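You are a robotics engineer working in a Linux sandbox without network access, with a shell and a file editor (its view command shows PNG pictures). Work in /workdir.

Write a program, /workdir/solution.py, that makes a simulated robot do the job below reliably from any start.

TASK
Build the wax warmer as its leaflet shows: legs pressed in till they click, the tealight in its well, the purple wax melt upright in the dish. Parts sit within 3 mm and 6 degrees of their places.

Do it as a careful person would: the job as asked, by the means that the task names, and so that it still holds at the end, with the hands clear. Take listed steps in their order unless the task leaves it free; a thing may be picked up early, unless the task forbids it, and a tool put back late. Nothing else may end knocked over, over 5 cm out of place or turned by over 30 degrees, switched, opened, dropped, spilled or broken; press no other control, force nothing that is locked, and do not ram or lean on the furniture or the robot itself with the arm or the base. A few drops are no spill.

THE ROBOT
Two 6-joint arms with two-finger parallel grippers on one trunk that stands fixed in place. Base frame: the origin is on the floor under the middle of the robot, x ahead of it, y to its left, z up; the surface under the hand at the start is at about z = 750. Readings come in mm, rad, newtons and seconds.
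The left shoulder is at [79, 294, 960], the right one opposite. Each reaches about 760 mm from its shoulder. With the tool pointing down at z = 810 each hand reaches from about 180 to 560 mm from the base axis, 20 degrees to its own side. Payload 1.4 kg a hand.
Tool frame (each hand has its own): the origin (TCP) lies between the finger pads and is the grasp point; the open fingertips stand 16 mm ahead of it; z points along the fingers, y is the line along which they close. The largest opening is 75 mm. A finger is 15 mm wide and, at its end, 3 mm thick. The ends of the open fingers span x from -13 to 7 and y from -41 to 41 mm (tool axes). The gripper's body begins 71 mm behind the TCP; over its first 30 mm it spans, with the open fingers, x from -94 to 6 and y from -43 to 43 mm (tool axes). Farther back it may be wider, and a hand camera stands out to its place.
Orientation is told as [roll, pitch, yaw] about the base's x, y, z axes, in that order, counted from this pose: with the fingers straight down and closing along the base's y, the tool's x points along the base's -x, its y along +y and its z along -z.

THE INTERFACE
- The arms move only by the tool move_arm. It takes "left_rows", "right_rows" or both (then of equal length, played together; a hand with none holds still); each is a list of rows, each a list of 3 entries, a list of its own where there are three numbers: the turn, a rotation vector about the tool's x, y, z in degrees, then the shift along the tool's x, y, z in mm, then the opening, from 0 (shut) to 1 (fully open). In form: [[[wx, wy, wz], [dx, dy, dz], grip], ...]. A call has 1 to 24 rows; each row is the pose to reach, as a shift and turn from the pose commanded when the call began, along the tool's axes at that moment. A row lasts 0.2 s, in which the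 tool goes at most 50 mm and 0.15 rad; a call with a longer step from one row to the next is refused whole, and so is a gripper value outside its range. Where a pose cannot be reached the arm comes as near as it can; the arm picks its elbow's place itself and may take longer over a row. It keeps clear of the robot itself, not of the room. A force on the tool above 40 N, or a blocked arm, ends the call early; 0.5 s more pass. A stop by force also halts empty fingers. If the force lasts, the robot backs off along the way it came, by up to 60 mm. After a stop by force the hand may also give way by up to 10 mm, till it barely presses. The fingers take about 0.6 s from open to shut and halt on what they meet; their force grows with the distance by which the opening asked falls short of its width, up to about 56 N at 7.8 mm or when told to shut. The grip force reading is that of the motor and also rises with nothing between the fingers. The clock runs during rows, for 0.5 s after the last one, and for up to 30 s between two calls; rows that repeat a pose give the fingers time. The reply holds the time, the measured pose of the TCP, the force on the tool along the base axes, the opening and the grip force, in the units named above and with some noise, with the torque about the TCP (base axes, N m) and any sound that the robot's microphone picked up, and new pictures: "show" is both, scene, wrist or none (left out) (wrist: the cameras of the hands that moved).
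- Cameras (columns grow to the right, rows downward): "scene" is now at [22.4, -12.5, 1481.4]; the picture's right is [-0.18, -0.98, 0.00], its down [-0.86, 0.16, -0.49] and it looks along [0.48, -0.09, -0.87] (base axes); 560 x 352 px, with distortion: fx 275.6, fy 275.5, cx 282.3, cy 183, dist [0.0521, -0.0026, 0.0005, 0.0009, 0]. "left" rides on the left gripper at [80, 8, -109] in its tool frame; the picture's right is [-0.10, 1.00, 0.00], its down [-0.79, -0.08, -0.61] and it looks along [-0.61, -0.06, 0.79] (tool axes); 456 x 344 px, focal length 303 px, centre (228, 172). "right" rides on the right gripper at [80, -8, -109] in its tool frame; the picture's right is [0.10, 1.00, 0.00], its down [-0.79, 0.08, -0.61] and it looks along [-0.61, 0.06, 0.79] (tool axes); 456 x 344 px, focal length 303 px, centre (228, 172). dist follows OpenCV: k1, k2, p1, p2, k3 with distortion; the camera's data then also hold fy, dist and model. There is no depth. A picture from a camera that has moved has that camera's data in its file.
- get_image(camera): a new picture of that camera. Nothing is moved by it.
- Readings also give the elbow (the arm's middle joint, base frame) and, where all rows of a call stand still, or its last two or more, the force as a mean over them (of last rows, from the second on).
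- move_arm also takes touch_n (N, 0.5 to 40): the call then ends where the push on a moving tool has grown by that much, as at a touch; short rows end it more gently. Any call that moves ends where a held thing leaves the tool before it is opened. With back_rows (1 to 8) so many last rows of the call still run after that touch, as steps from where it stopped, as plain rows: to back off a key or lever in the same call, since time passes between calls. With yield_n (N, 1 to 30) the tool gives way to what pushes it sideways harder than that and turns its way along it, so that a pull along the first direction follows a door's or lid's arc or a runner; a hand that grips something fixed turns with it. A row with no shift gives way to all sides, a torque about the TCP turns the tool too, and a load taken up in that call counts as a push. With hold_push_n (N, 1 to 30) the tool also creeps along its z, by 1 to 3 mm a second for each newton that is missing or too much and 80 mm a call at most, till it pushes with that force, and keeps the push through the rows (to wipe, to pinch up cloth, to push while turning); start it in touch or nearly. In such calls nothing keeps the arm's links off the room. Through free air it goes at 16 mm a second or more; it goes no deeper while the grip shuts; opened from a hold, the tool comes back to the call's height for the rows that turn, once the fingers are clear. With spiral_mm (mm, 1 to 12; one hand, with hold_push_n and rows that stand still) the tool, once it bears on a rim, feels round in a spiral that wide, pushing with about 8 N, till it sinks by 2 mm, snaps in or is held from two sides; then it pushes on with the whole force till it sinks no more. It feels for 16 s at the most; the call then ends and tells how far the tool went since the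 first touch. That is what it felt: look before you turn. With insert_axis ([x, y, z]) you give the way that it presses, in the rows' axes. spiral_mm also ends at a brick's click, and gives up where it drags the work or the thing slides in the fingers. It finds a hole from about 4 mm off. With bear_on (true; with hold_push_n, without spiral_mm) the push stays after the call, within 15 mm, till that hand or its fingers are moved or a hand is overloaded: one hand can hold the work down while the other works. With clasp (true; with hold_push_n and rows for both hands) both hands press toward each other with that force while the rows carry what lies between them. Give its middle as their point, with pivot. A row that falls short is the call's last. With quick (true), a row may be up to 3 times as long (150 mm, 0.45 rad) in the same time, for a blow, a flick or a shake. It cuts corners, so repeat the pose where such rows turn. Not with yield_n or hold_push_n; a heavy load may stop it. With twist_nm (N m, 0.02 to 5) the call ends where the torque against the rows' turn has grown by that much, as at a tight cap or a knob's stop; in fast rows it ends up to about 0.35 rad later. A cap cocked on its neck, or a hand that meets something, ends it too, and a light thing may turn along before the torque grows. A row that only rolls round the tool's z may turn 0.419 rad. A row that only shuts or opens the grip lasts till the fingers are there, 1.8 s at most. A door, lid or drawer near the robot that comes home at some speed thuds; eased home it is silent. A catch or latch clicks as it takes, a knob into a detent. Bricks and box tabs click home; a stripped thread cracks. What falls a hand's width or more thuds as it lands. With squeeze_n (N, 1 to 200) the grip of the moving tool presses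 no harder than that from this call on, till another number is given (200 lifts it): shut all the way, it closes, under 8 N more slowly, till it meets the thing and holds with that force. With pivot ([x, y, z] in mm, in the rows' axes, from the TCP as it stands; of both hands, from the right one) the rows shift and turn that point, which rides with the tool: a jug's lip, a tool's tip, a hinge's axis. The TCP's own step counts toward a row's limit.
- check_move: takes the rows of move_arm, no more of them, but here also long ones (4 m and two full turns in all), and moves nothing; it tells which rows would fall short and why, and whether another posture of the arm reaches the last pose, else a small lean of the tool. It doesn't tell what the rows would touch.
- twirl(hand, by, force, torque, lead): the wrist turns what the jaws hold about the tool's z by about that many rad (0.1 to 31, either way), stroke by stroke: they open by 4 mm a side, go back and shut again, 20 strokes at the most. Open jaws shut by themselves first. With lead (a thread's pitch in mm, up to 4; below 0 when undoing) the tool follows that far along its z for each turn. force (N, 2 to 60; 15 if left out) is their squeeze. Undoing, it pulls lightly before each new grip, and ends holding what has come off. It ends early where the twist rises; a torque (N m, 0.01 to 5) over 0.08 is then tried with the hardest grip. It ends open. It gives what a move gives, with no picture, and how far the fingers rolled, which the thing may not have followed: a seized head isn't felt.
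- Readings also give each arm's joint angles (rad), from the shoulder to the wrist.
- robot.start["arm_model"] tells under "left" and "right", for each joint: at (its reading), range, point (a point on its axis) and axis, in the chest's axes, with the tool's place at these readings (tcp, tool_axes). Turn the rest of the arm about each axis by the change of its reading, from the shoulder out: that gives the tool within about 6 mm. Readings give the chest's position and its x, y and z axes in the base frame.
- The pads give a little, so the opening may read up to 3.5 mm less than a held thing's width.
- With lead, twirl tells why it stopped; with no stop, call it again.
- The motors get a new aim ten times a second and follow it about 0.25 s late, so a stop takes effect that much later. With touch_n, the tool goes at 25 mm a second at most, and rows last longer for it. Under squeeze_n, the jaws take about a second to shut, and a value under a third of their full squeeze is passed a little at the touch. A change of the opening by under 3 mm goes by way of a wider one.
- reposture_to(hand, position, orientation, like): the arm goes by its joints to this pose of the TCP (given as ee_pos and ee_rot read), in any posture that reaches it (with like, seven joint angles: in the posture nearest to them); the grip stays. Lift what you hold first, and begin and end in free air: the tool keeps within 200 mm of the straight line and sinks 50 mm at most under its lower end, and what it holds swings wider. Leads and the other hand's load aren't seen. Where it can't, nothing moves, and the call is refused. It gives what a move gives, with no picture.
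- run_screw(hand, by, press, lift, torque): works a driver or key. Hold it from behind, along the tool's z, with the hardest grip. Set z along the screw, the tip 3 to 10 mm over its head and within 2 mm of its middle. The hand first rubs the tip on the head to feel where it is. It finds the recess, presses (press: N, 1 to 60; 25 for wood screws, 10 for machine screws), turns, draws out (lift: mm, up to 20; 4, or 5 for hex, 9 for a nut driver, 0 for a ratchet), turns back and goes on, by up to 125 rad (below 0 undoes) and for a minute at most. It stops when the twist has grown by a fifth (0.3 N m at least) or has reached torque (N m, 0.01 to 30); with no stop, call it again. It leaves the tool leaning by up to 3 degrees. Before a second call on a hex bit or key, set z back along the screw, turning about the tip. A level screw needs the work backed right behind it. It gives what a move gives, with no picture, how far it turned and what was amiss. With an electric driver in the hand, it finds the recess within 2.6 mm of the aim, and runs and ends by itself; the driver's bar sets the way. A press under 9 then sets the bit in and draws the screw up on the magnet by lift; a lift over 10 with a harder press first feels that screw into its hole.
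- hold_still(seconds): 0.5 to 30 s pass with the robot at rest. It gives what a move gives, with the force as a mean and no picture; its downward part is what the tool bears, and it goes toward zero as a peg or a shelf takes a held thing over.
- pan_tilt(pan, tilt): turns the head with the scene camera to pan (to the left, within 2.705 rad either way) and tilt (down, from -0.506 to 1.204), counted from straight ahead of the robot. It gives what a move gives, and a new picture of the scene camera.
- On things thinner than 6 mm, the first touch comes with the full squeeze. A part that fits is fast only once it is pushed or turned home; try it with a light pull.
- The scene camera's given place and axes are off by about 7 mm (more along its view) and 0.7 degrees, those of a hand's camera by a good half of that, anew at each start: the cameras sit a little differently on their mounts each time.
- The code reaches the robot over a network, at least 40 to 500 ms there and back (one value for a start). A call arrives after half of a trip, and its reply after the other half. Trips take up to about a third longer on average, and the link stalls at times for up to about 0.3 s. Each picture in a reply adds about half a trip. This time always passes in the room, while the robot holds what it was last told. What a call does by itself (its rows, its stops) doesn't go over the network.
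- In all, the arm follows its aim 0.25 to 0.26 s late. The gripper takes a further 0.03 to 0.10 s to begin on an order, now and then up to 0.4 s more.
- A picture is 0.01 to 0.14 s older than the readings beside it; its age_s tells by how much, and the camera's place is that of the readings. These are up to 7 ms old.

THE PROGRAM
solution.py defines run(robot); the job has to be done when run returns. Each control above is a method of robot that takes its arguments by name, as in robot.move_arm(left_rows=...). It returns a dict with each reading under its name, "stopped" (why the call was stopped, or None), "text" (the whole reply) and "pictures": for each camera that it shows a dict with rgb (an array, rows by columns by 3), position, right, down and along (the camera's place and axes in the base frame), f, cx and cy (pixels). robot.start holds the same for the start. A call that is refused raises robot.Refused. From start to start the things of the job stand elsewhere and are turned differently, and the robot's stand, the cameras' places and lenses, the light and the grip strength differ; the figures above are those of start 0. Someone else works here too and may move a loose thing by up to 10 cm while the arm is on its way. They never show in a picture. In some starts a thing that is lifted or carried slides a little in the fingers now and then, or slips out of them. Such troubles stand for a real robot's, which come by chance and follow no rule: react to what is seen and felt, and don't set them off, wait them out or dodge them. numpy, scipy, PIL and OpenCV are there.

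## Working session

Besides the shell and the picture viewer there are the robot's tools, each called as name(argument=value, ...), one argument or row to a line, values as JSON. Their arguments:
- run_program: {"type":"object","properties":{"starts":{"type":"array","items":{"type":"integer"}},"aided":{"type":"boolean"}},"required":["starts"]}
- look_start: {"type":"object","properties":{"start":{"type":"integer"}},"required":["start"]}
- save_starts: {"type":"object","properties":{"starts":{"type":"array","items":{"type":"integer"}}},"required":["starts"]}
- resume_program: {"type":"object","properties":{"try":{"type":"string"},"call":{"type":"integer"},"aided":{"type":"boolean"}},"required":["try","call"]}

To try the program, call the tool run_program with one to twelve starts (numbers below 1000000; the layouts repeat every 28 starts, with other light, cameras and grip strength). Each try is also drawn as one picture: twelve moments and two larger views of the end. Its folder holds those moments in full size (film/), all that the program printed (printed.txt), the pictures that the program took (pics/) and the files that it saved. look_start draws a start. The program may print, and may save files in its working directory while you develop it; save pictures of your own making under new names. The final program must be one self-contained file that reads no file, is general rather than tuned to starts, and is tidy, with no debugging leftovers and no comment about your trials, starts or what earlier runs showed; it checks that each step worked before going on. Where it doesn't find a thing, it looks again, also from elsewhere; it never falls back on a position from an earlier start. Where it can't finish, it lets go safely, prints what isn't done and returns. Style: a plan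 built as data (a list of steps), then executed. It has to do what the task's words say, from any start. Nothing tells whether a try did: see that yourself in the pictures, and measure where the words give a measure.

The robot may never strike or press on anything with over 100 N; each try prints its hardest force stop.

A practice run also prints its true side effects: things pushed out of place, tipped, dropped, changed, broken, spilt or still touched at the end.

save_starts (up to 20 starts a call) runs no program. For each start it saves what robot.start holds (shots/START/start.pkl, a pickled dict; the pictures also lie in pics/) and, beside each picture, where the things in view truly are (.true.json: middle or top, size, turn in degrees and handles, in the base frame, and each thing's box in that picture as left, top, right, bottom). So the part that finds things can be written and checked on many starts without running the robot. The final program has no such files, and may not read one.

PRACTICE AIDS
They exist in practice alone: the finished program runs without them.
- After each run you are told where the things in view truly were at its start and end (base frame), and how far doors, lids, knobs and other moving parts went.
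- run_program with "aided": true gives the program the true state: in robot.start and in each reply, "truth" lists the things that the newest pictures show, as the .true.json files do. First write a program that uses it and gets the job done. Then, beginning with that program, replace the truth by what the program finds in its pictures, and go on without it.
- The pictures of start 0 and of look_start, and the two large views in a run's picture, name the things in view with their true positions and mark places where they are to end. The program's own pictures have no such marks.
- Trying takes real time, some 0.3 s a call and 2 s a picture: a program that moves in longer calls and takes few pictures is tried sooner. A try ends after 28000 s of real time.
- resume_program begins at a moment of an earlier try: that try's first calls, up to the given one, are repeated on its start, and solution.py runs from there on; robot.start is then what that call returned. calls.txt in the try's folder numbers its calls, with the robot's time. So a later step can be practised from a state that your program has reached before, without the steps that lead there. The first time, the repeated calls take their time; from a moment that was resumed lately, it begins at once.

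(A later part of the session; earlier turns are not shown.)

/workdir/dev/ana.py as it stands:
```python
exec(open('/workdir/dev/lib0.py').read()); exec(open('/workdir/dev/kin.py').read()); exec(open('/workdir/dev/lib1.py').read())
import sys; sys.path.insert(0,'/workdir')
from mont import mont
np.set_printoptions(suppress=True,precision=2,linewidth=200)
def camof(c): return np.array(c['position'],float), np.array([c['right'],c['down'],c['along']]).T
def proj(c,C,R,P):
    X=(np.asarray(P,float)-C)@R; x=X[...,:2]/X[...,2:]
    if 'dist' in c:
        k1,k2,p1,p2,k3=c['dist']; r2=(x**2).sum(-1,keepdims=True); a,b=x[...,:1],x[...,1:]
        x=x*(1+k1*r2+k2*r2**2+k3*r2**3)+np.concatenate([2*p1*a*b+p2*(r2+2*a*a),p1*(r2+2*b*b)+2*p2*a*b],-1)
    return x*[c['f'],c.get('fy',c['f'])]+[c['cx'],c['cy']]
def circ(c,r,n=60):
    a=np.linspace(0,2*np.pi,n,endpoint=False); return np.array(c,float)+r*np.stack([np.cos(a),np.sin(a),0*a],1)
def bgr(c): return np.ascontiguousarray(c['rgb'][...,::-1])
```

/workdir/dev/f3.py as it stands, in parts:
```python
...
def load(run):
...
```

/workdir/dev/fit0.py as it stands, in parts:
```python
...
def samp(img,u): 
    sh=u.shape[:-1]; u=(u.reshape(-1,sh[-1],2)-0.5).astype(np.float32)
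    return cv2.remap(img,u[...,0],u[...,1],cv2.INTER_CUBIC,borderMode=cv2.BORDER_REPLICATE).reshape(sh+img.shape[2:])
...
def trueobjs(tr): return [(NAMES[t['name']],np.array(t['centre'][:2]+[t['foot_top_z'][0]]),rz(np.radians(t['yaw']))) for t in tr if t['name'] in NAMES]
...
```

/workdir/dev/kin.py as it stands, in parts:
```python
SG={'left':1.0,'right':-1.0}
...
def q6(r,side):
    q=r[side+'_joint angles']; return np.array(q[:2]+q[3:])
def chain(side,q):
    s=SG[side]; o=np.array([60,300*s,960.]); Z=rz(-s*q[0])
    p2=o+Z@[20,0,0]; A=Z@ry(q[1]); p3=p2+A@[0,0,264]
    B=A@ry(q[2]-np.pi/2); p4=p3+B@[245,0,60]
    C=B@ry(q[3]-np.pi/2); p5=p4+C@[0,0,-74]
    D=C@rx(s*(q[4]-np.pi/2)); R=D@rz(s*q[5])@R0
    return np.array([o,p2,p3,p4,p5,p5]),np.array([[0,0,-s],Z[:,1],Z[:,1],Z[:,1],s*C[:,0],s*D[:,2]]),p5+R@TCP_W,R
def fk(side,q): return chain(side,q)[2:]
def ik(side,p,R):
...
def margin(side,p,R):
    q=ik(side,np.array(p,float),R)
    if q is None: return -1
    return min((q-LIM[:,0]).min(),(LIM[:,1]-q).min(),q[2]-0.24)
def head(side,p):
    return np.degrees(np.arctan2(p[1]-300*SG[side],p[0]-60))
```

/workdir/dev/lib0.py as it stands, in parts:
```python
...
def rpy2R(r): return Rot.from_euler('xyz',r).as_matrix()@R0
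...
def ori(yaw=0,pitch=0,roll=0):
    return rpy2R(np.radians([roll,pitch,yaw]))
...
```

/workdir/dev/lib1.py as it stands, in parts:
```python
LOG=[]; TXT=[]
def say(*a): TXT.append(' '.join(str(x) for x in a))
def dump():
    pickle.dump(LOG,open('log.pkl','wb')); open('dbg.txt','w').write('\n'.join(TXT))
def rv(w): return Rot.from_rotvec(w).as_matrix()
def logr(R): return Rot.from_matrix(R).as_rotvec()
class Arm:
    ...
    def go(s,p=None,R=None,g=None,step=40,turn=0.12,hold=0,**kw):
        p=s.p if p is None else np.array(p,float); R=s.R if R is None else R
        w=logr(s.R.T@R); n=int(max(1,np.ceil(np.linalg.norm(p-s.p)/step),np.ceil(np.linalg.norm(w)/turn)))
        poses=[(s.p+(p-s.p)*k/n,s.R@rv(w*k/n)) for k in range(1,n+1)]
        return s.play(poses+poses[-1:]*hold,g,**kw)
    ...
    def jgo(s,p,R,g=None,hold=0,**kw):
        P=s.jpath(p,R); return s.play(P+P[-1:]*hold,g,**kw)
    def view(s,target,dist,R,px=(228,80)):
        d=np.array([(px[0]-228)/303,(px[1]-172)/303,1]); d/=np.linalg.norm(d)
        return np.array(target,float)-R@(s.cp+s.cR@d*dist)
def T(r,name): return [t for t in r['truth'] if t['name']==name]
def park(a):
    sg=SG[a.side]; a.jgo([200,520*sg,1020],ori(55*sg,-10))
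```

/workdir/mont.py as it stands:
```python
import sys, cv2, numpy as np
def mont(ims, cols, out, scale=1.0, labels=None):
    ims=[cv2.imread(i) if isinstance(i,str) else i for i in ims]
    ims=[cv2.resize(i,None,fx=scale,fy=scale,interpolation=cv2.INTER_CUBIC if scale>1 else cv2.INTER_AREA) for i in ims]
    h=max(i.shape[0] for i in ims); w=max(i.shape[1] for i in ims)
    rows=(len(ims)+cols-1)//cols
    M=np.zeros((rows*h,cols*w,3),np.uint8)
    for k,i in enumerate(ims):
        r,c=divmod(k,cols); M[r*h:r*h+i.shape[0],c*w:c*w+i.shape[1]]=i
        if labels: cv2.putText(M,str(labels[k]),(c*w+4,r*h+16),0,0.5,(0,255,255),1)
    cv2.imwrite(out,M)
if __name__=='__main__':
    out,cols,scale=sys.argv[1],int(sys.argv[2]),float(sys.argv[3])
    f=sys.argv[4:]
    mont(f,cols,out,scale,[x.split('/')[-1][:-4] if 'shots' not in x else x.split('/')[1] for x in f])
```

```bash
cd /workdir; cat > dev/f5.py <<'E'
exec(open('/workdir/dev/fit0.py').read())
data=pickle.load(open('dev/fits2.pkl','rb'))
MASS=[(2,1.47,.5),(3,.98,.5),(4,.47,0),(5,.4,0)]
def grav(side,q):
    P,A,p,R=chain(side,q)
    coms=[((P[1]+P[2])/2,1.47,1),((P[2]+P[3])/2,.98,2),((P[3]+P[4])/2,.47,3),(P[4],.4,4),(P[4]+R@[5,0,70],.75,5)]
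    return np.array([sum(A[j]@np.cross(c-P[j],[0,0,-9.81*m])/1000 for c,m,k in coms if k>=j) for j in range(6)])
sets={}
for run,objs,out in data:
    for o in out:
        if 'cov' not in o: continue
        s=o['side']; p=np.array(o['r'][s+'_ee_pos']); R=rpy2R(o['r'][s+'_ee_rot']); q=(ik(s,p,R)+q6(o['r'],s))/2; C0,R0c=camof(o['c'])
        o['q']=q; o['tau']=grav(s,q); o['lag']=q-ik(s,o['p'],o['Rc']); o['cp']=R.T@(C0-p); o['cR']=R.T@R0c
        o['W']=np.linalg.cholesky(np.linalg.inv(o['cov']*4+np.eye(6)*.2**2)).T
        sets.setdefault((run.split('_')[1],s),[]).append(o)
def model(o,x,mode,cp,cR):
    dq=x[:6]/1000
    if 'g' in mode: dq=dq+x[12:18]/1000*o['tau']
    if 'b' in mode: dq=dq+x[18:24]/1000*np.clip(o['lag']/.003,-1,1)
    if 's' in mode: dq=dq+x[24:30]/1000*np.tanh(o['tau']/.05)
    if 'k' in mode: dq=dq+x[30:36]/1000*(o['q']-[0,.5,1.5,.8,1.57,0])
    p,R=fk(o['side'],o['q']+dq)
    return p+R@(cp+x[6:9]),R@rv(x[9:12]/1000)@cR
def fit(S,mode):
    cp=np.mean([o['cp'] for o in S],0); cR=Rot.from_matrix([o['cR'] for o in S]).mean().as_matrix()
    def errs(x):
        out=[]
        for o in S:
            C,R=model(o,x,mode,cp,cR); out.append(np.r_[C-o['C'],logr(R@o['R'].T)*200])
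        return np.array(out)
    sig=np.r_[[40]*6,3,3,3,8,8,8,[2,3,3,20,30,30],[10]*6,[10]*6,[20]*6]
    r=least_squares(lambda x:np.r_[np.concatenate([o['W']@e for o,e in zip(S,errs(x))]),x/sig],np.zeros(36),loss='soft_l1',f_scale=2)
    return r.x,errs(r.x),2*r.cost/len(S)
if __name__=='__main__':
  np.set_printoptions(precision=1)
  for mode in ['','g','b','s','k','gbs']:
    print('mode',mode)
    for k,S in sets.items():
        x,e,cost=fit(S,mode); print(k[0][5:],k[1][0],len(S),'cost %.1f'%cost,np.sqrt((e**2).mean(0)),x[:12] if mode in('','gbs') else '',*[x[12+6*i:18+6*i] for i,m in enumerate('gbsk') if m in mode])
E
OMP_NUM_THREADS=1 python3 dev/f5.py
```

```text
mode 
0 l 16 cost 17.6 [1.4 1.2 1.2 0.8 1.1 0.6] [ -2.8   1.3   7.8 -19.5 -21.1 -30.5  -3.   -0.6  -4.   -4.5 -16.4   1.6]
0 r 16 cost 12.5 [1.4 1.6 0.7 0.7 0.5 0.8] [ 14.4   6.3   1.9 -20.4  33.1  -3.4  -0.3  -1.1  -8.5  -3.2  -2.8   0.9]
2 l 16 cost 43.9 [5.5 2.7 1.5 1.3 0.9 5.5] [ 17.7 -10.    9.2 -32.8  23.6 -52.3  -1.6  -6.7   2.  -16.    0.7   6. ]
2 r 16 cost 16.6 [0.9 0.9 0.8 0.6 0.5 0.6] [  2.6   8.7  -0.8   3.4  28.9  39.9   8.7   0.5 -11.1  -4.1   2.4   0.7]
8 l 16 cost 31.4 [1.4 1.7 1.6 1.1 1.2 0.8] [-21.1  23.1 -11.3  29.6   5.1 -11.1 -12.9   0.2   0.1   1.1   4.1   0. ]
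8 r 16 cost 14.9 [0.9 0.9 0.8 0.7 0.8 0.4] [-11.    7.7  -1.7   4.  -17.9 -23.3   5.1  -1.5  -0.1  -2.6  -0.2   0.2]
14 l 29 cost 17.8 [1.3 0.9 1.  0.8 1.4 0.5] [ -8.9   5.1  -1.5  -0.4 -23.7 -31.8   0.2  -4.   -1.4  -9.5   8.6   4.3]
14 r 33 cost 76.2 [3.4 3.5 3.2 1.7 1.9 1.4] [ 18.  -34.6  55.5 -88.2   5.9  12.6  10.2  -2.7  -4.5   0.1 -12.1   2.5]
mode g
0 l 16 cost 9.6 [0.9 1.  0.8 0.7 0.8 0.7]  [ 0.   1.4 -4.6 13.1 30.3 18.4]
0 r 16 cost 11.9 [1.1 1.6 0.5 0.7 0.4 0.7]  [ 0.   0.7 -1.8  3.8 11.1 -1.7]
2 l 16 cost 36.3 [5.5 2.1 1.3 0.7 0.8 5.5]  [-0.   1.7 -2.9  7.  -2.7 -3.5]
2 r 16 cost 15.2 [0.8 0.9 0.8 0.5 0.6 0.6]  [ -0.    0.3   3.3   7.1  31.6 -11.9]
8 l 16 cost 21.6 [1.5 1.7 1.1 1.  0.9 0.8]  [ -0.   -0.3  11.2  11.2 -22.   -1.7]
8 r 16 cost 11.5 [0.6 0.8 1.  0.6 0.7 0.4]  [-0.   1.   3.7 19.7 13.9  0.3]
14 l 29 cost 15.1 [1.1 0.9 1.  0.8 1.1 0.6]  [-0.   0.7  1.1  7.  -6.5 -5.4]
14 r 33 cost 47.6 [2.6 3.5 2.  1.8 1.6 1.3]  [ 0.   4.5 -2.1 -1.7 38.   2.8]
mode b
0 l 16 cost 15.8 [1.4 1.4 1.1 0.9 1.1 0.6]  [ 1.1 -2.  -1.7 -1.1  0.6 -1.6]
0 r 16 cost 9.7 [1.3 1.4 0.6 0.6 0.6 0.8]  [ 2.3 -0.2 -0.2 -0.4  0.1 -0. ]
2 l 16 cost 37.8 [5.5 2.7 1.5 1.4 0.9 5.4]  [ 3.9 -0.2 -0.1  2.   2.3 -0.1]
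2 r 16 cost 13.2 [0.8 0.8 0.8 0.6 0.5 0.6]  [ 2.5  0.8  0.4 -0.8  1.2  1.6]
8 l 16 cost 25.7 [1.5 1.6 1.7 1.2 1.2 0.8]  [ 2.7  0.3 -2.4 -1.8 -2.3  1.2]
8 r 16 cost 10.3 [0.7 0.7 0.5 0.6 0.6 0.4]  [1.8 2.4 0.9 0.7 0.2 0.7]
14 l 29 cost 14.6 [1.3 0.8 1.  0.7 1.4 0.5]  [ 1.8 -0.4  0.1  1.2 -1.1  1.1]
14 r 33 cost 67.6 [2.8 3.5 3.  2.  1.8 1.4]  [ 1.1 -3.4  0.1 -0.6  5.1 -1. ]
mode s
0 l 16 cost 15.4 [1.2 1.1 1.1 0.9 0.8 0.6]  [ 0.  -0.   0.2  2.3  2.5 22. ]
0 r 16 cost 12.4 [1.3 1.6 0.7 0.7 0.5 0.8]  [-0.   0.3  0.2 -1.1  0.7  0.4]
2 l 16 cost 43.4 [5.5 2.7 1.5 1.4 0.9 5.5]  [-0.  -0.5  0.5 -4.7 -0.7 10.5]
2 r 16 cost 15.0 [0.8 1.  0.8 0.4 0.6 0.6]  [ 0.   0.3 -0.   1.4  4.1 -9.1]
8 l 16 cost 26.2 [1.4 1.6 1.7 1.1 1.1 0.8]  [ 0.   1.3 -0.6  4.8 -3.7 -0.6]
8 r 16 cost 14.6 [0.8 0.8 0.8 0.7 0.7 0.4]  [ 0.   0.5 -0.2  4.2 -0.3  0.3]
14 l 29 cost 16.1 [1.3 0.9 1.  0.8 1.2 0.5]  [ 0.   0.3 -0.2  2.6 -1.3  4. ]
14 r 33 cost 72.9 [3.1 3.4 3.2 1.8 2.1 1.4]  [-0.  -1.8  2.7 -6.5  5.7  7.9]
mode k
0 l 16 cost 10.1 [1.1 1.  0.9 0.7 0.9 0.6]  [ -1.7   8.1  -1.8  -5.5 -13.    2.1]
0 r 16 cost 11.4 [1.  1.5 0.4 0.6 0.4 0.6]  [-0.2  8.   0.4 -4.6 -8.2 -3.2]
2 l 16 cost 34.8 [5.5 2.3 1.4 1.  0.6 5.5]  [-13.4  13.7   3.9  -0.1  -8.1   0.3]
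2 r 16 cost 14.0 [0.9 0.9 0.9 0.5 0.5 0.5]  [ -7.7   1.7   3.1   0.9 -12.1  -0.4]
8 l 16 cost 22.6 [1.1 1.6 1.7 1.2 0.9 0.8]  [ -5.3   0.2  -0.1 -19.9   5.8   1.1]
8 r 16 cost 12.4 [0.6 0.8 1.1 0.7 0.6 0.5]  [ -2.2  -7.1 -10.8 -18.6  -4.5  -0.7]
14 l 29 cost 16.6 [1.2 0.9 1.  0.7 1.3 0.6]  [-2.1  3.7 -0.9 -2.1  4.  -1.1]
14 r 33 cost 37.4 [1.8 3.1 1.8 1.5 1.2 1.6]  [ 15.6  26.8  -8.2  -7.7 -13.5   0.9]
mode gbs
0 l 16 cost 7.6 [1.  1.  0.8 0.7 0.7 0.6] [ -4.7 -21.2  23.9 -16.2 -23.5 -32.5  -4.3  -1.2  -0.8  -6.9 -15.9   2. ] [ 0.   1.3 -2.5  5.6 12.1  4.6] [ 0.8 -0.2 -0.7 -0.4 -0.  -0.7] [ 0.  -1.3  1.4  2.4  2.5 11.8]
0 r 16 cost 9.0 [1.1 1.4 0.5 0.6 0.5 0.7] [ 17.2  -9.7  10.3 -21.7  35.4  -1.8  -0.7  -1.6  -7.8  -3.6  -2.2   1.4] [ 0.   1.2 -1.   6.6 17.5 -1. ] [ 2.3  0.6 -0.1  0.1 -0.1  0.2] [-0.  -0.6  0.6 -1.3 -0.4 -2.1]
2 l 16 cost 32.1 [5.5 2.2 1.2 0.9 0.7 5.4] [ 21.  -30.6  33.  -37.   28.5 -49.5  -2.7  -5.4   2.7 -11.3   2.4   5.4] [-0.   1.5 -3.   4.3 -7.2 -3.6] [3.5 0.8 0.3 1.4 1.2 0.6] [-0.  -1.8  1.9  0.   2.9 -8.7]
2 r 16 cost 11.3 [1.  0.8 0.8 0.4 0.6 0.5] [  3.8   0.2 -16.9  14.7  31.   41.9   8.2   0.7  -8.1  -3.4  -0.5   0.6] [-0.   0.3  2.9  4.7  3.  -3. ] [ 2.1  0.7  0.1 -1.3  2.   1.6] [-0.   0.  -1.  -5.1  3.9 -7.3]
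8 l 16 cost 19.1 [1.5 1.6 1.2 1.  1.  0.8] [-23.2  17.1 -55.8  30.6  -1.3 -12.1 -12.6   0.    3.2  -4.6   6.1   0.2] [ 0.  -0.3  8.1  9.9  5.4 -3.9] [ 2.5 -0.1 -0.9 -0.8 -0.4  1.9] [-0.   1.  -2.9  2.1 -1.6 -9.6]
8 r 16 cost 8.5 [0.5 0.6 0.6 0.5 0.5 0.4] [ -8.5  -1.3 -25.4  10.2 -14.7 -21.3   5.5  -2.1   2.6  -4.4  -1.2   0.7] [-0.   0.7  3.4 14.1 23.5 -0.6] [1.8 1.8 0.8 0.6 0.4 0.4] [ 0.  -0.1 -1.5 -0.4 -1.8 -1.4]
14 l 29 cost 11.2 [1.  0.9 0.9 0.7 1.1 0.5] [ -9.   -8.6  -0.5  -3.2 -22.7 -32.3   0.3  -4.1   0.2  -8.3  12.    4.3] [-0.   0.8  0.3  3.2 -8.1 -1.5] [ 1.8 -0.1  0.3  1.  -1.1  1.1] [-0.  -0.5 -0.   2.3  1.3 -3.3]
14 r 33 cost 46.4 [2.5 3.4 2.  1.8 1.6 1.4] [ 19.1 -98.4  78.4 -83.8  -3.1  12.9   9.3  -2.7   1.3  10.1 -12.4   2.5] [ 0.   4.6 -2.3 -1.   9.7  1.3] [0.9 0.1 0.4 0.2 3.  0. ] [-0.  -4.   3.6  0.3  1.3  2.6]
```

```bash
cd /workdir; cat > dev/e5.py <<'E'
def run(robot):
    L=Arm(robot,'left'); R=Arm(robot,'right'); st=robot.start
    R.jgo([380,-190,1000],ori(0,0)); 
    L.jgo([380,20,1000],ori(-70,-52))
    tg=np.array([385,-150,1020.])
    for o,d in [(ori(-88,-58),230),(ori(-60,-58),230)]:
        p=L.view(tg,d,o,(228,70)); say(margin('left',p,o)); L.jgo(p,o,hold=2,show='wrist')
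    o=ori(-88,-58); L.jgo(L.view(tg,230,o,(228,70)),o)
    R.go(g=0.0,hold=3,show='wrist'); L.go(show='wrist')
    R.go(R=ori(88,0),g=0.4,hold=3,show='wrist'); L.go(show='wrist')
    park(R)
    L.go(g=0.0,hold=3,show='wrist')
    L.jgo([480,330,900],ori(0,-30)); L.go([480,330,790],hold=1)
    for z in range(780,725,-5): 
        r=L.go([480,330,z],hold=2,show='wrist' if z%10==0 else 'none')
        if abs(r['left_force'][2])>28: break
    L.go([480,330,790],hold=1)
    r=L.go([480,330,730],touch_n=5); say(r['text'])
    L.go(hold=2)
    L.go(L.p+[0,0,20],hold=2)
    r=L.go(hold=15,hold_push_n=15); say(r['text'])
    L.go(hold=2)
    L.go(L.p+[0,0,40],hold=2)
    dump()
E
cat dev/lib0.py dev/kin.py dev/lib1.py dev/e5.py > solution.py
```

```text
(no output)
```

run_program(
  starts=[0],
  aided=true,
)

```text
start 0: the program ran to its end; ended at 56 s after 31 calls; force stops 0; side effects: none; picture: runs/009_start0/film.png
truly, at the start (base frame, mm): warmer base middle [543.0, 8.0, 761.0], turned -145.0 degrees; beeswax tealight middle [374.0, -13.0, 758.0], turned 112.0 degrees; dish ring middle [370.0, 161.0, 768.0], turned -54.0 degrees; warmer dish middle [356.0, -364.0, 763.0], turned -20.0 degrees; wax melt middle [328.0, -123.0, 762.0], turned -17.0 degrees; warmer leg middle [520.0, 250.0, 810.0], turned 82.0 degrees; warmer leg middle [514.0, 201.0, 810.0], turned 82.0 degrees; warmer leg middle [507.0, 151.0, 810.0], turned 82.0 degrees; ring rest middle [370.0, 161.0, 757.0], turned -74.0 degrees; leg block middle [514.0, 201.0, 761.0], turned -98.0 degrees; wax warmer leaflet middle [523.0, -305.0, 883.0], turned -90.0 degrees
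truly, at the end (base frame, mm): warmer base middle [543.0, 8.0, 761.0], turned -145.0 degrees; beeswax tealight middle [374.0, -13.0, 758.0], turned 112.0 degrees; dish ring middle [370.0, 161.0, 768.0], turned -54.0 degrees; warmer dish middle [356.0, -364.0, 763.0], turned -20.0 degrees; wax melt middle [328.0, -123.0, 762.0], turned -17.0 degrees; warmer leg middle [520.0, 250.0, 810.0], turned 82.0 degrees; warmer leg middle [514.0, 201.0, 810.0], turned 82.0 degrees; warmer leg middle [507.0, 151.0, 810.0], turned 82.0 degrees; leg block middle [514.0, 201.0, 761.0], turned -98.0 degrees; ring rest middle [370.0, 161.0, 757.0], turned -74.0 degrees; mould tube middle [262.0, -777.0, 809.0], turned 90.0 degrees; mould tube middle [318.0, -777.0, 809.0], turned 90.0 degrees; pin block middle [230.0, 570.0, 767.0], turned -90.0 degrees; wick pin middle [229.0, 571.0, 807.0], turned 90.0 degrees; mould tube middle [262.0, -833.0, 809.0], turned 90.0 degrees; ball mould leaflet middle [439.0, 710.0, 883.0], turned -90.0 degrees
```

```bash
cd /workdir; grep -v '^left_\|^right_\|^chest\|^head\|^time' runs/009_start0/dbg.txt | cut -c1-260; python3 - <<'E'
exec(open('dev/ana.py').read())
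L=pickle.load(open('runs/009_start0/log.pkl','rb'))
P=[l for l in L if l['r'].get('pictures')]
ims=[cv2.convertScaleAbs((bgr(l['r']['pictures'][l['side']])/255.)**.6*255) for l in P]
mont([ims[i][::-1,::-1] for i in (0,1,3,5,6,4)],3,'v/a.png',1.4)
E
```

```text
1 right cmd [ 380. -190. 1000.] [ 0.  0. -0.] -> [379.7, -190.4, 999.4] [-0.4 -0.2 -0.1] F [-1.7, -0.5, -0.8] w 75.3 0.0 None 1.6 []
2 left cmd [ 380.   20. 1000.] [  0. -52. -70.] -> [380.4, 20.0, 998.8] [  0.1 -51.6 -69.7] F [-0.4, 0.3, 1.2] w 74.9 0.0 None 4.9 []
0.8140582322027521
3 left cmd [ 381.1  -60.9 1081. ] [  0. -58. -88.] -> [381.3, -59.8, 1079.9] [  0.4 -57.8 -87.6] F [-0.9, -0.1, 0.2] w 74.9 0.1 None 6.6 []
1.1216002975178803
4 left cmd [ 339.7  -73.2 1081. ] [  0. -58. -60.] -> [339.8, -73.8, 1079.5] [  0.2 -57.5 -60.3] F [1.1, -0.3, 0.6] w 74.9 0.0 None 8.7 []
5 left cmd [ 381.1  -60.9 1081. ] [  0. -58. -88.] -> [379.6, -61.4, 1081.9] [  0.2 -57.9 -88. ] F [0.0, -1.0, 0.4] w 74.9 0.0 None 10.4 []
6 right cmd [ 380. -190. 1000.] [ 0.  0. -0.] -> [380.0, -189.7, 999.7] [-0.1 -0.2 -0.1] F [0.3, 0.2, -0.4] w 0.1 39.1 None 12.3 []
7 left cmd [ 381.1  -60.9 1081. ] [  0. -58. -88.] -> [380.0, -61.5, 1082.2] [  0.2 -57.9 -87.9] F [-0.2, -0.1, -0.5] w 74.9 0.1 None 13.2 []
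8 right cmd [ 380. -190. 1000.] [ 0.  0. 88.] -> [380.5, -190.7, 998.9] [ 0.4  0.1 87.5] F [1.6, -0.5, 0.4] w 29.9 0.1 None 17.1 []
9 left cmd [ 381.1  -60.9 1081. ] [  0. -58. -88.] -> [380.1, -61.5, 1082.3] [  0.2 -57.9 -87.9] F [-0.7, 0.0, -0.8] w 74.9 0.1 None 18.1 []
10 right cmd [ 200. -520. 1020.] [  0. -10. -55.] -> [200.7, -520.0, 1018.8] [ -0.1  -9.7 -54.5] F [-1.0, 1.9, 0.0] w 29.9 0.2 None 22.8 []
11 left cmd [ 381.1  -60.9 1081. ] [  0. -58. -88.] -> [380.0, -61.4, 1081.9] [  0.5 -58.  -88.5] F [-0.4, 1.2, 0.3] w 0.1 42.6 None 24.6 []
12 left cmd [480. 330. 900.] [  0. -30.   0.] -> [480.5, 329.0, 900.6] [ -0.2 -30.3  -0.3] F [0.8, -0.1, -0.2] w 0.1 43.3 None 28.0 []
13 left cmd [480. 330. 790.] [  0. -30.   0.] -> [480.7, 329.3, 793.9] [ -0.1 -30.3  -0.2] F [0.2, 0.8, -0.3] w 0.1 42.9 None 29.4 []
14 left cmd [480. 330. 780.] [  0. -30.   0.] -> [481.2, 329.2, 783.4] [ -0.1 -30.4  -0.1] F [0.2, 0.7, -0.3] w 0.1 43.3 None 30.7 []
15 left cmd [480. 330. 775.] [  0. -30.   0.] -> [480.7, 329.3, 777.9] [ -0.1 -30.3  -0.1] F [-0.3, -0.1, 0.8] w 0.1 42.6 None 32.0 []
16 left cmd [480. 330. 770.] [  0. -30.   0.] -> [481.2, 329.1, 773.3] [ -0.1 -30.3  -0.2] F [0.0, 0.1, 0.1] w 0.1 43.4 None 33.2 []
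17 left cmd [480. 330. 765.] [  0. -30.   0.] -> [480.8, 329.1, 767.7] [ -0.1 -30.3  -0.2] F [-0.7, -0.4, 1.5] w 0.1 43.3 None 34.5 []
18 left cmd [480. 330. 760.] [  0. -30.   0.] -> [481.9, 329.4, 764.4] [ -0.1 -30.5  -0.1] F [-0.9, -1.0, 0.7] w 0.1 43.4 None 35.8 []
19 left cmd [480. 330. 755.] [  0. -30.   0.] -> [481.9, 329.0, 764.1] [ -0.1 -30.5  -0.2] F [-2.4, -0.4, 5.5] w 0.1 43.4 None 37.1 []
20 left cmd [480. 330. 750.] [  0. -30.   0.] -> [482.0, 329.2, 763.7] [ -0.1 -30.6  -0.2] F [-4.8, 0.5, 11.3] w 0.1 43.1 None 38.4 []
21 left cmd [480. 330. 745.] [  0. -30.   0.] -> [482.0, 329.6, 763.4] [ -0.1 -30.6  -0.1] F [-6.3, -1.0, 13.7] w 0.1 43.2 None 39.7 []
22 left cmd [480. 330. 740.] [  0. -30.   0.] -> [482.1, 329.1, 763.2] [ -0.1 -30.6  -0.1] F [-10.0, -0.8, 18.3] w 0.1 43.2 None 41.0 []
23 left cmd [480. 330. 735.] [  0. -30.   0.] -> [482.1, 329.1, 762.9] [ -0.1 -30.6  -0.2] F [-10.6, 0.5, 22.0] w 0.1 42.5 None 42.3 []
24 left cmd [480. 330. 730.] [  0. -30.   0.] -> [482.0, 329.5, 762.7] [ -0.2 -30.6  -0.1] F [-15.1, -0.7, 24.6] w 0.1 42.9 None 43.6 []
25 left cmd [480. 330. 790.] [  0. -30.   0.] -> [473.9, 328.9, 784.1] [ -0.4 -29.    0.1] F [-0.6, 0.3, 0.1] w 0.1 43.0 None 44.9 []
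26 left cmd [480. 330. 730.] [  0. -30.   0.] -> [480.5, 330.1, 764.9] [ -0.3 -30.4   0. ] F [0.7, 0.2, 0.8] w 0.1 43.3 stopped in row 2 (left hand): the force on the tool changed by as much as was asked; the commanded pose now lies on the row's line, as far a
left joints allow a turn about the tool's z of: [1.92, -2.094]
stopped in row 2 (left hand): the force on the tool changed by as much as was asked; the commanded pose now lies on the row's line, as far along as the tool got
27 left cmd [480.5 330.1 764.9] [ -0.3 -30.4   0. ] -> [480.3, 329.7, 764.5] [ -0.3 -30.3   0. ] F [1.0, -1.2, 0.4] w 0.1 43.1 None 48.6 []
28 left cmd [480.5 330.1 784.9] [ -0.3 -30.4   0. ] -> [477.2, 329.1, 779.8] [ -0.1 -29.7  -0.1] F [0.1, 0.2, -0.1] w 0.1 43.2 None 49.8 []
29 left cmd [480.5 330.1 784.9] [ -0.3 -30.4   0. ] -> [491.4, 329.7, 763.8] [ -0.2 -28.6   0. ] F [-8.7, -1.3, 13.0] w 0.1 42.5 None 53.6 []
left joints allow a turn about the tool's z of: [1.92, -2.094]
30 left cmd [480.5 330.1 784.9] [ -0.3 -30.4   0. ] -> [491.4, 329.7, 763.8] [ -0.2 -28.6   0. ] F [-9.1, -0.2, 14.2] w 0.1 43.3 None 54.9 []
31 left cmd [480.5 330.1 824.9] [ -0.3 -30.4   0. ] -> [494.1, 330.1, 782.2] [ -0.2 -28.9   0. ] F [-0.2, 0.1, 0.1] w 0.1 43.3 None 56.2 []
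```

View /workdir/v/a.png

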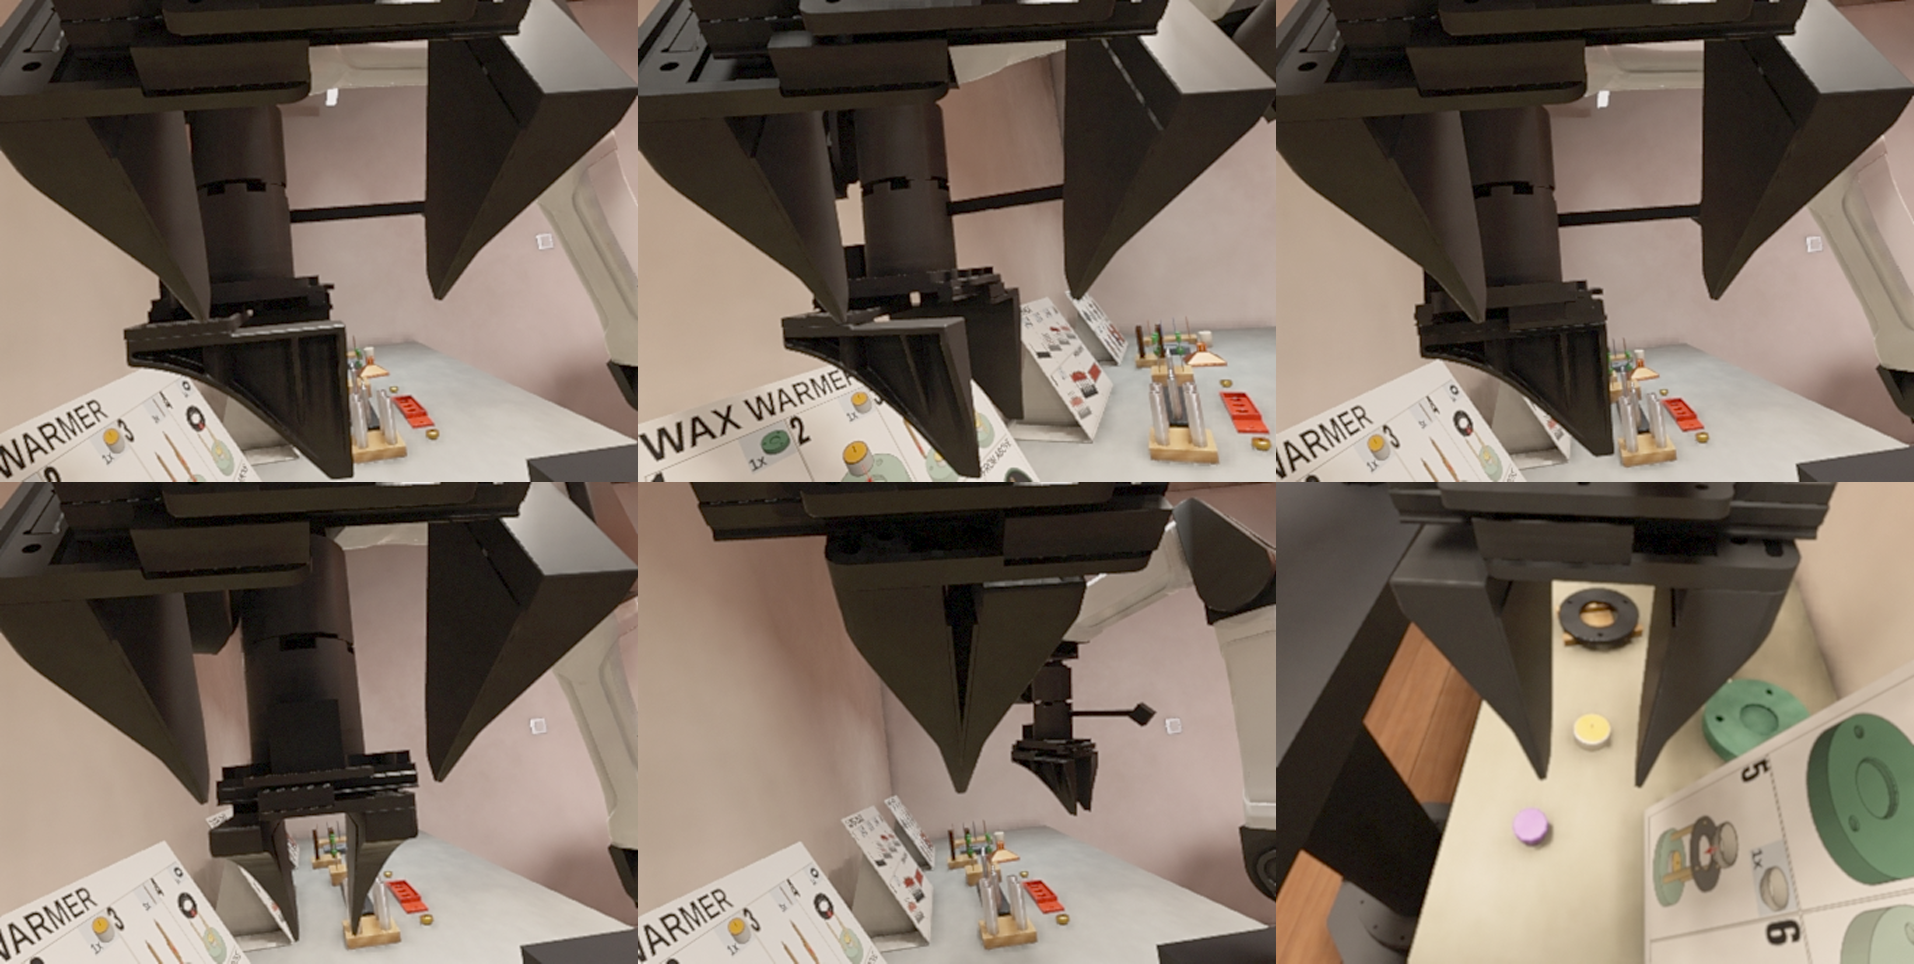

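```bash
cd /workdir; python3 - <<'E'
exec(open('dev/ana.py').read())
L=pickle.load(open('runs/009_start0/log.pkl','rb'))
for l in L[15:26]:
    r=l['r']; s='left'; q=q6(r,s); qc=ik(s,l['p'],l['R']); P,A,p,R=chain(s,q)
    tau=np.array([A[j]@(np.cross((p-P[j])/1000,r['left_force'])+r['left_moment']) for j in range(6)])
    print(1000*(q-qc),tau,r['left_moment'])
print(L[25]['r']['stopped']); print(L[28]['r']['text'][-400:])
E
```

```text
[ 0.84 -7.06 -1.58  3.26 -3.91 -0.82] [-0.04  0.02  0.03  0.05  0.01  0.  ] [-0.01, 0.06, 0.0]
[ 0.84 -7.14  0.52  3.24 -3.91 -0.82] [ 0.17 -0.46 -0.08  0.04 -0.07 -0.  ] [0.01, 0.0, -0.02]
[ -0.16 -11.45  -2.     4.07  -3.91  -0.82] [ 0.41 -0.07  0.24  0.18 -0.15  0.03] [0.01, 0.02, -0.01]
[  0.84 -23.99  -4.13  19.75  -3.91  -0.82] [ 0.13 -1.68 -0.34  0.16 -0.08 -0.  ] [-0.01, 0.06, -0.03]
[  0.84 -38.75  -3.88  32.26  -3.91  -0.82] [-0.33 -3.49 -0.78  0.27  0.07 -0.02] [-0.03, 0.13, -0.02]
[  0.84 -53.73  -5.24  48.59  -3.91  -0.82] [ 0.21 -4.2  -0.78  0.38 -0.12  0.07] [0.01, 0.08, 0.03]
[  0.84 -66.9   -6.22  62.75  -3.91  -0.82] [ 0.05 -5.32 -0.41  0.85 -0.07  0.03] [0.01, 0.09, 0.0]
[  0.84 -82.28  -4.81  77.72  -3.91  -0.82] [-0.48 -6.65 -1.09  0.7   0.11 -0.05] [0.0, 0.13, -0.04]
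[ -0.16 -95.84  -5.02  91.49  -5.91  -0.82] [-0.1  -6.75  0.21  1.57 -0.05 -0.01] [0.01, 0.17, -0.05]
[-0.16  4.8  15.85 -3.03 -5.91 -0.82] [-0.15  0.09  0.24  0.16  0.05  0.  ] [-0.01, 0.03, 0.01]
[  -2.16 -104.84   -5.02  103.49   -5.91   -0.82] [-0.04 -0.42 -0.46 -0.19  0.01 -0.03] [0.0, 0.04, -0.02]
stopped in row 2 (left hand): the force on the tool changed by as much as was asked; the commanded pose now lies on the row's line, as far along as the tool got
]
right_moment: [-0.01, 0.03, -0.04]
right_gripper_width: 29.9
right_finger_force: 0.0
right_joint angles: [-1.0, -0.021, 0.0, 1.676, 1.316, 1.566, -0.045]
right_elbow: [67.9, -311.2, 1225.8]
left joints allow a turn about the tool's z of: [1.92, -2.094]
chest position: [-0.5, -0.4, 960.2]
chest axes: [[1.0, 0.0, 0.0004], [0.0, 1.0, 0.0002], [-0.0004, -0.0002, 1.0]]
head pan, tilt: [-0.182, 1.063]
```

```bash
cd /workdir; cat > dev/f6.py <<'E'
exec(open('/workdir/dev/fit0.py').read())
L=pickle.load(open('runs/009_start0/log.pkl','rb'))
ims=[]
for k,mode in [(6,'side'),(8,'front'),(10,'side')]:
    l=L[k]; c=l['r']['pictures']['left']; C,R=camof(c); p=np.array(l['r']['right_ee_pos']); Rt=rpy2R(l['r']['right_ee_rot'])
    if k==10:
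        X,Z=np.meshgrid(np.arange(-140,160,.5),np.arange(-300,60,.5)); step=40
    else: X,Z=np.meshgrid(np.arange(-110,70,.25),np.arange(-140,40,.25)); step=40
    W=(np.stack([X,0*X,Z],-1) if mode=='side' else np.stack([0*X,X+20,Z],-1))@Rt.T+p
    im=(np.clip(samp(bgr(c).astype(np.float32),proj(c,C,R,W))/255,0,1)**.5*255).astype(np.uint8)
    for v in range(0,720,step): im[v,::4]=(0,255,255); im[::4,min(v,im.shape[1]-1)]=(0,255,255)
    ims.append(im)
cv2.imwrite('v/a.png',np.hstack(ims))
E
python3 dev/f6.py
```

```text
(no output)
```

View /workdir/v/a.png

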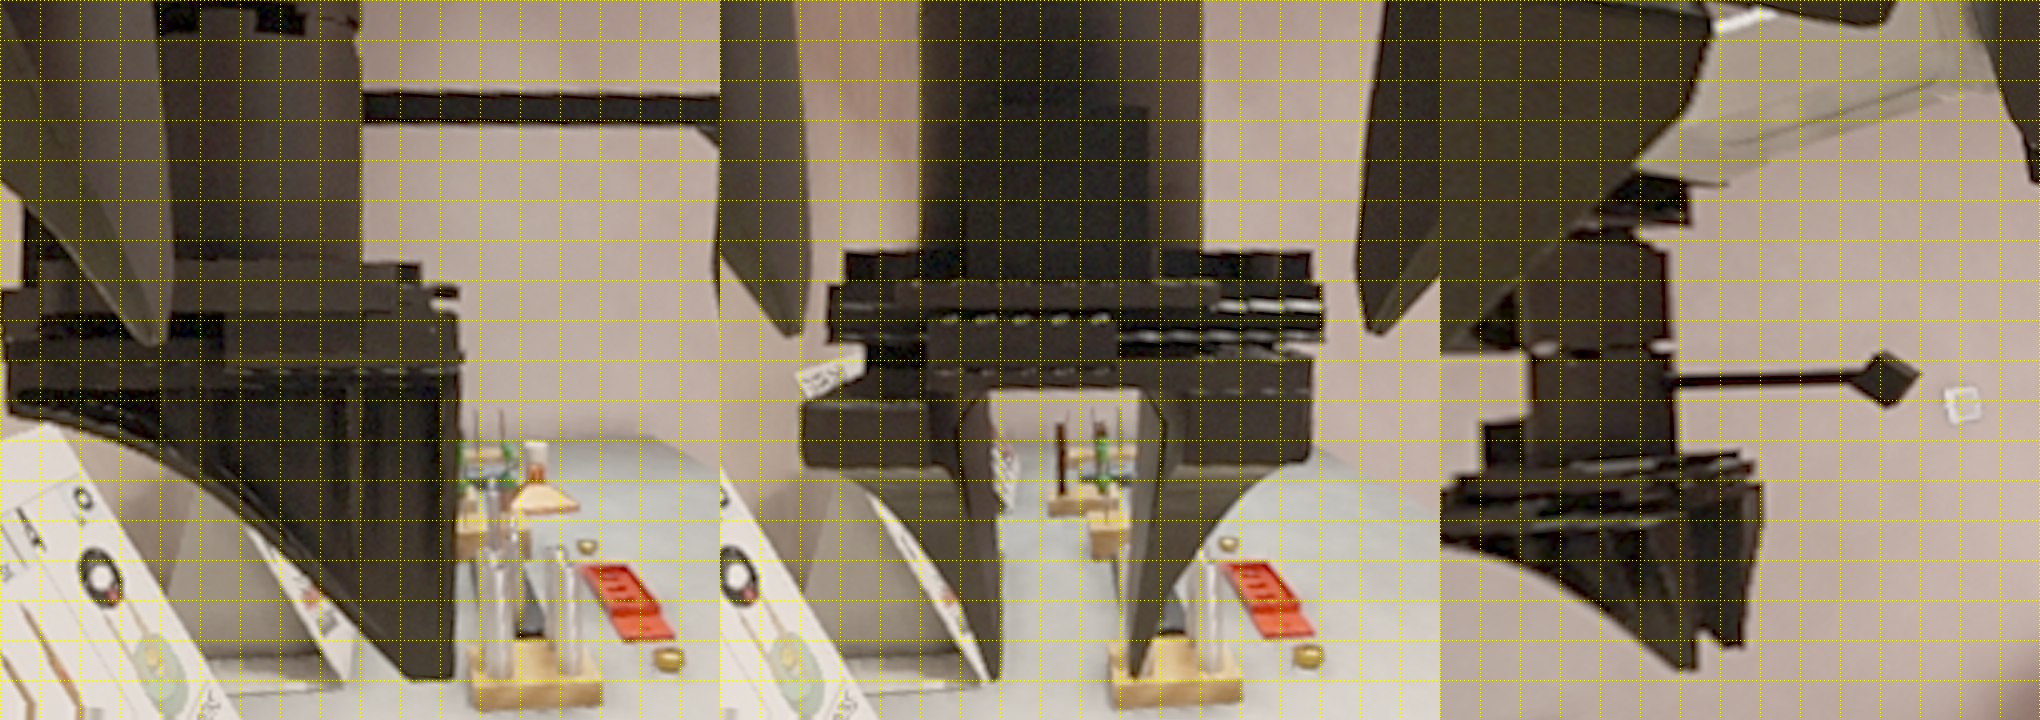

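```bash
cd /workdir; cat > dev/r1.py <<'E'
exec(open('/workdir/dev/fit0.py').read())
def ok(s,p,pitch):
    for dy in (0,):
        o=ori(head(s,p)+dy,pitch); q=ik(s,np.array(p,float),o)
        if q is None or q[2]<.5 or q[3]>1.45 or q[1]<-.45 or q[2]>2.9 or q[3]<-1.4: return False
    return True
def rng(s,pts):
    g=[p for p in range(10,-75,-5) if all(ok(s,x,p) for x in pts)]
    return f'{s[0]}{-g[0]:>3}..{-g[-1]:<3}' if g else f'{s[0]}  ------'
for s in range(18):
    objs=[o for o in trueobjs(json.load(open(f'shots/{s}/pics/000_scene.true.json'))['things']) if o[1][1]<400]
    b=[o for o in objs if o[0]=='base'][0][1]; line=f'{s:2}'
    for kind,z0,z1,ex in [('tealight',20,50,0),('leg',95,115,41),('ring',20,150,0),('dish',35,160,0),('melt',35,170,0)]:
        O=[o[1] for o in objs if o[0]==kind]
        line+=' | '+kind[:3]+' '+' '.join(rng(sd,[o+[0,0,z0] for o in O]+[b+[ex*.7,-ex*.7*SG[sd],z1]]) for sd in ('left','right'))
    print(line)
E
python3 dev/r1.py
```

```text
 0 | tea l 20..70  r 25..65  | leg l 35..70  r 65..70  | rin l 30..60  r 30..70  | dis l 65..70  r 30..50  | mel l 30..70  r 30..55 
 1 | tea l  ------ r  5..50  | leg l 45..70  r 30..70  | rin l 40..65  r 15..70  | dis l 50..70  r 15..40  | mel l 40..70  r 15..45 
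 2 | tea l  ------ r  0..60  | leg l 45..70  r 40..70  | rin l 35..65  r 10..70  | dis l 35..70  r 10..65  | mel l 40..70  r 10..60 
 3 | tea l 30..70  r  0..60  | leg l 55..70  r 55..70  | rin l 35..70  r 10..70  | dis l  ------ r 10..65  | mel l 50..70  r 10..60 
 4 | tea l 20..70  r 10..40  | leg l 30..70  r 45..70  | rin l 25..40  r 15..70  | dis l 25..70  r 15..60  | mel l 40..70  r 15..40 
 5 | tea l 25..70  r  0..60  | leg l 35..70  r 35..70  | rin l 30..65  r  5..70  | dis l 50..70  r  5..50  | mel l 30..70  r 30..70 
 6 | tea l 35..70  r  0..15  | leg l 15..60  r 45..70  | rin l 10..30  r  5..70  | dis l 10..70  r 10..25  | mel l 10..65  r 10..70 
 7 | tea l 20..65  r 15..60  | leg l 35..70  r 50..70  | rin l 30..55  r 25..70  | dis l 50..70  r 25..35  | mel l 30..70  r 25..65 
 8 | tea l 25..70  r -5..60  | leg l 40..70  r 45..70  | rin l 30..65  r  5..70  | dis l 50..70  r  5..50  | mel l 35..70  r 30..70 
 9 | tea l 45..70  r-10..55  | leg l 65..70  r 30..70  | rin l 50..70  r  5..70  | dis l  ------ r  0..60  | mel l 65..70  r  0..65 
10 | tea l 20..70  r -5..50  | leg l 40..70  r 40..70  | rin l 25..60  r  0..70  | dis l  ------ r  5..40  | mel l 45..70  r  5..40 
11 | tea l 55..70  r  5..60  | leg l 70..70  r 50..70  | rin l 60..70  r 10..70  | dis l  ------ r 10..65  | mel l 60..70  r 10..65 
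12 | tea l  ------ r  5..65  | leg l 60..70  r 60..70  | rin l 45..70  r 30..70  | dis l 60..70  r 15..65  | mel l  ------ r 15..60 
13 | tea l 15..70  r  5..45  | leg l 30..70  r 40..70  | rin l 25..40  r 15..70  | dis l 25..65  r 15..55  | mel l 25..65  r 15..70 
14 | tea l 15..70  r 15..70  | leg l 35..70  r 65..70  | rin l  0..60  r 40..70  | dis l 20..70  r 20..65  | mel l 45..70  r 20..60 
15 | tea l 25..70  r-10..30  | leg l 25..70  r 65..70  | rin l 10..65  r 35..70  | dis l 30..70  r-10..55  | mel l 55..70  r -5..35 
16 | tea l 20..70  r 15..65  | leg l 35..70  r 50..70  | rin l 25..65  r 20..70  | dis l 60..70  r 20..55  | mel l  ------ r 25..65 
17 | tea l 25..70  r  5..30  | leg l 40..70  r 30..70  | rin l 30..60  r 10..70  | dis l 35..70  r 10..40  | mel l 35..70  r 25..70 
```

```bash
cd /workdir; cat > dev/e6.py <<'E'
def run(robot):
    L=Arm(robot,'left'); R=Arm(robot,'right'); st=robot.start
    for a in (L,R):
        a.go(a.p+[-15,0,50],ori(0,-10)); sg=SG[a.side]; a.jgo([170,500*sg,1060],ori(60*sg,-20))
    r=robot.get_image(camera='scene'); LOG.append(dict(side='scene',r=r))
    dump()
E
cat dev/lib0.py dev/kin.py dev/lib1.py dev/e6.py > solution.py
```

```text
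(no output)
```

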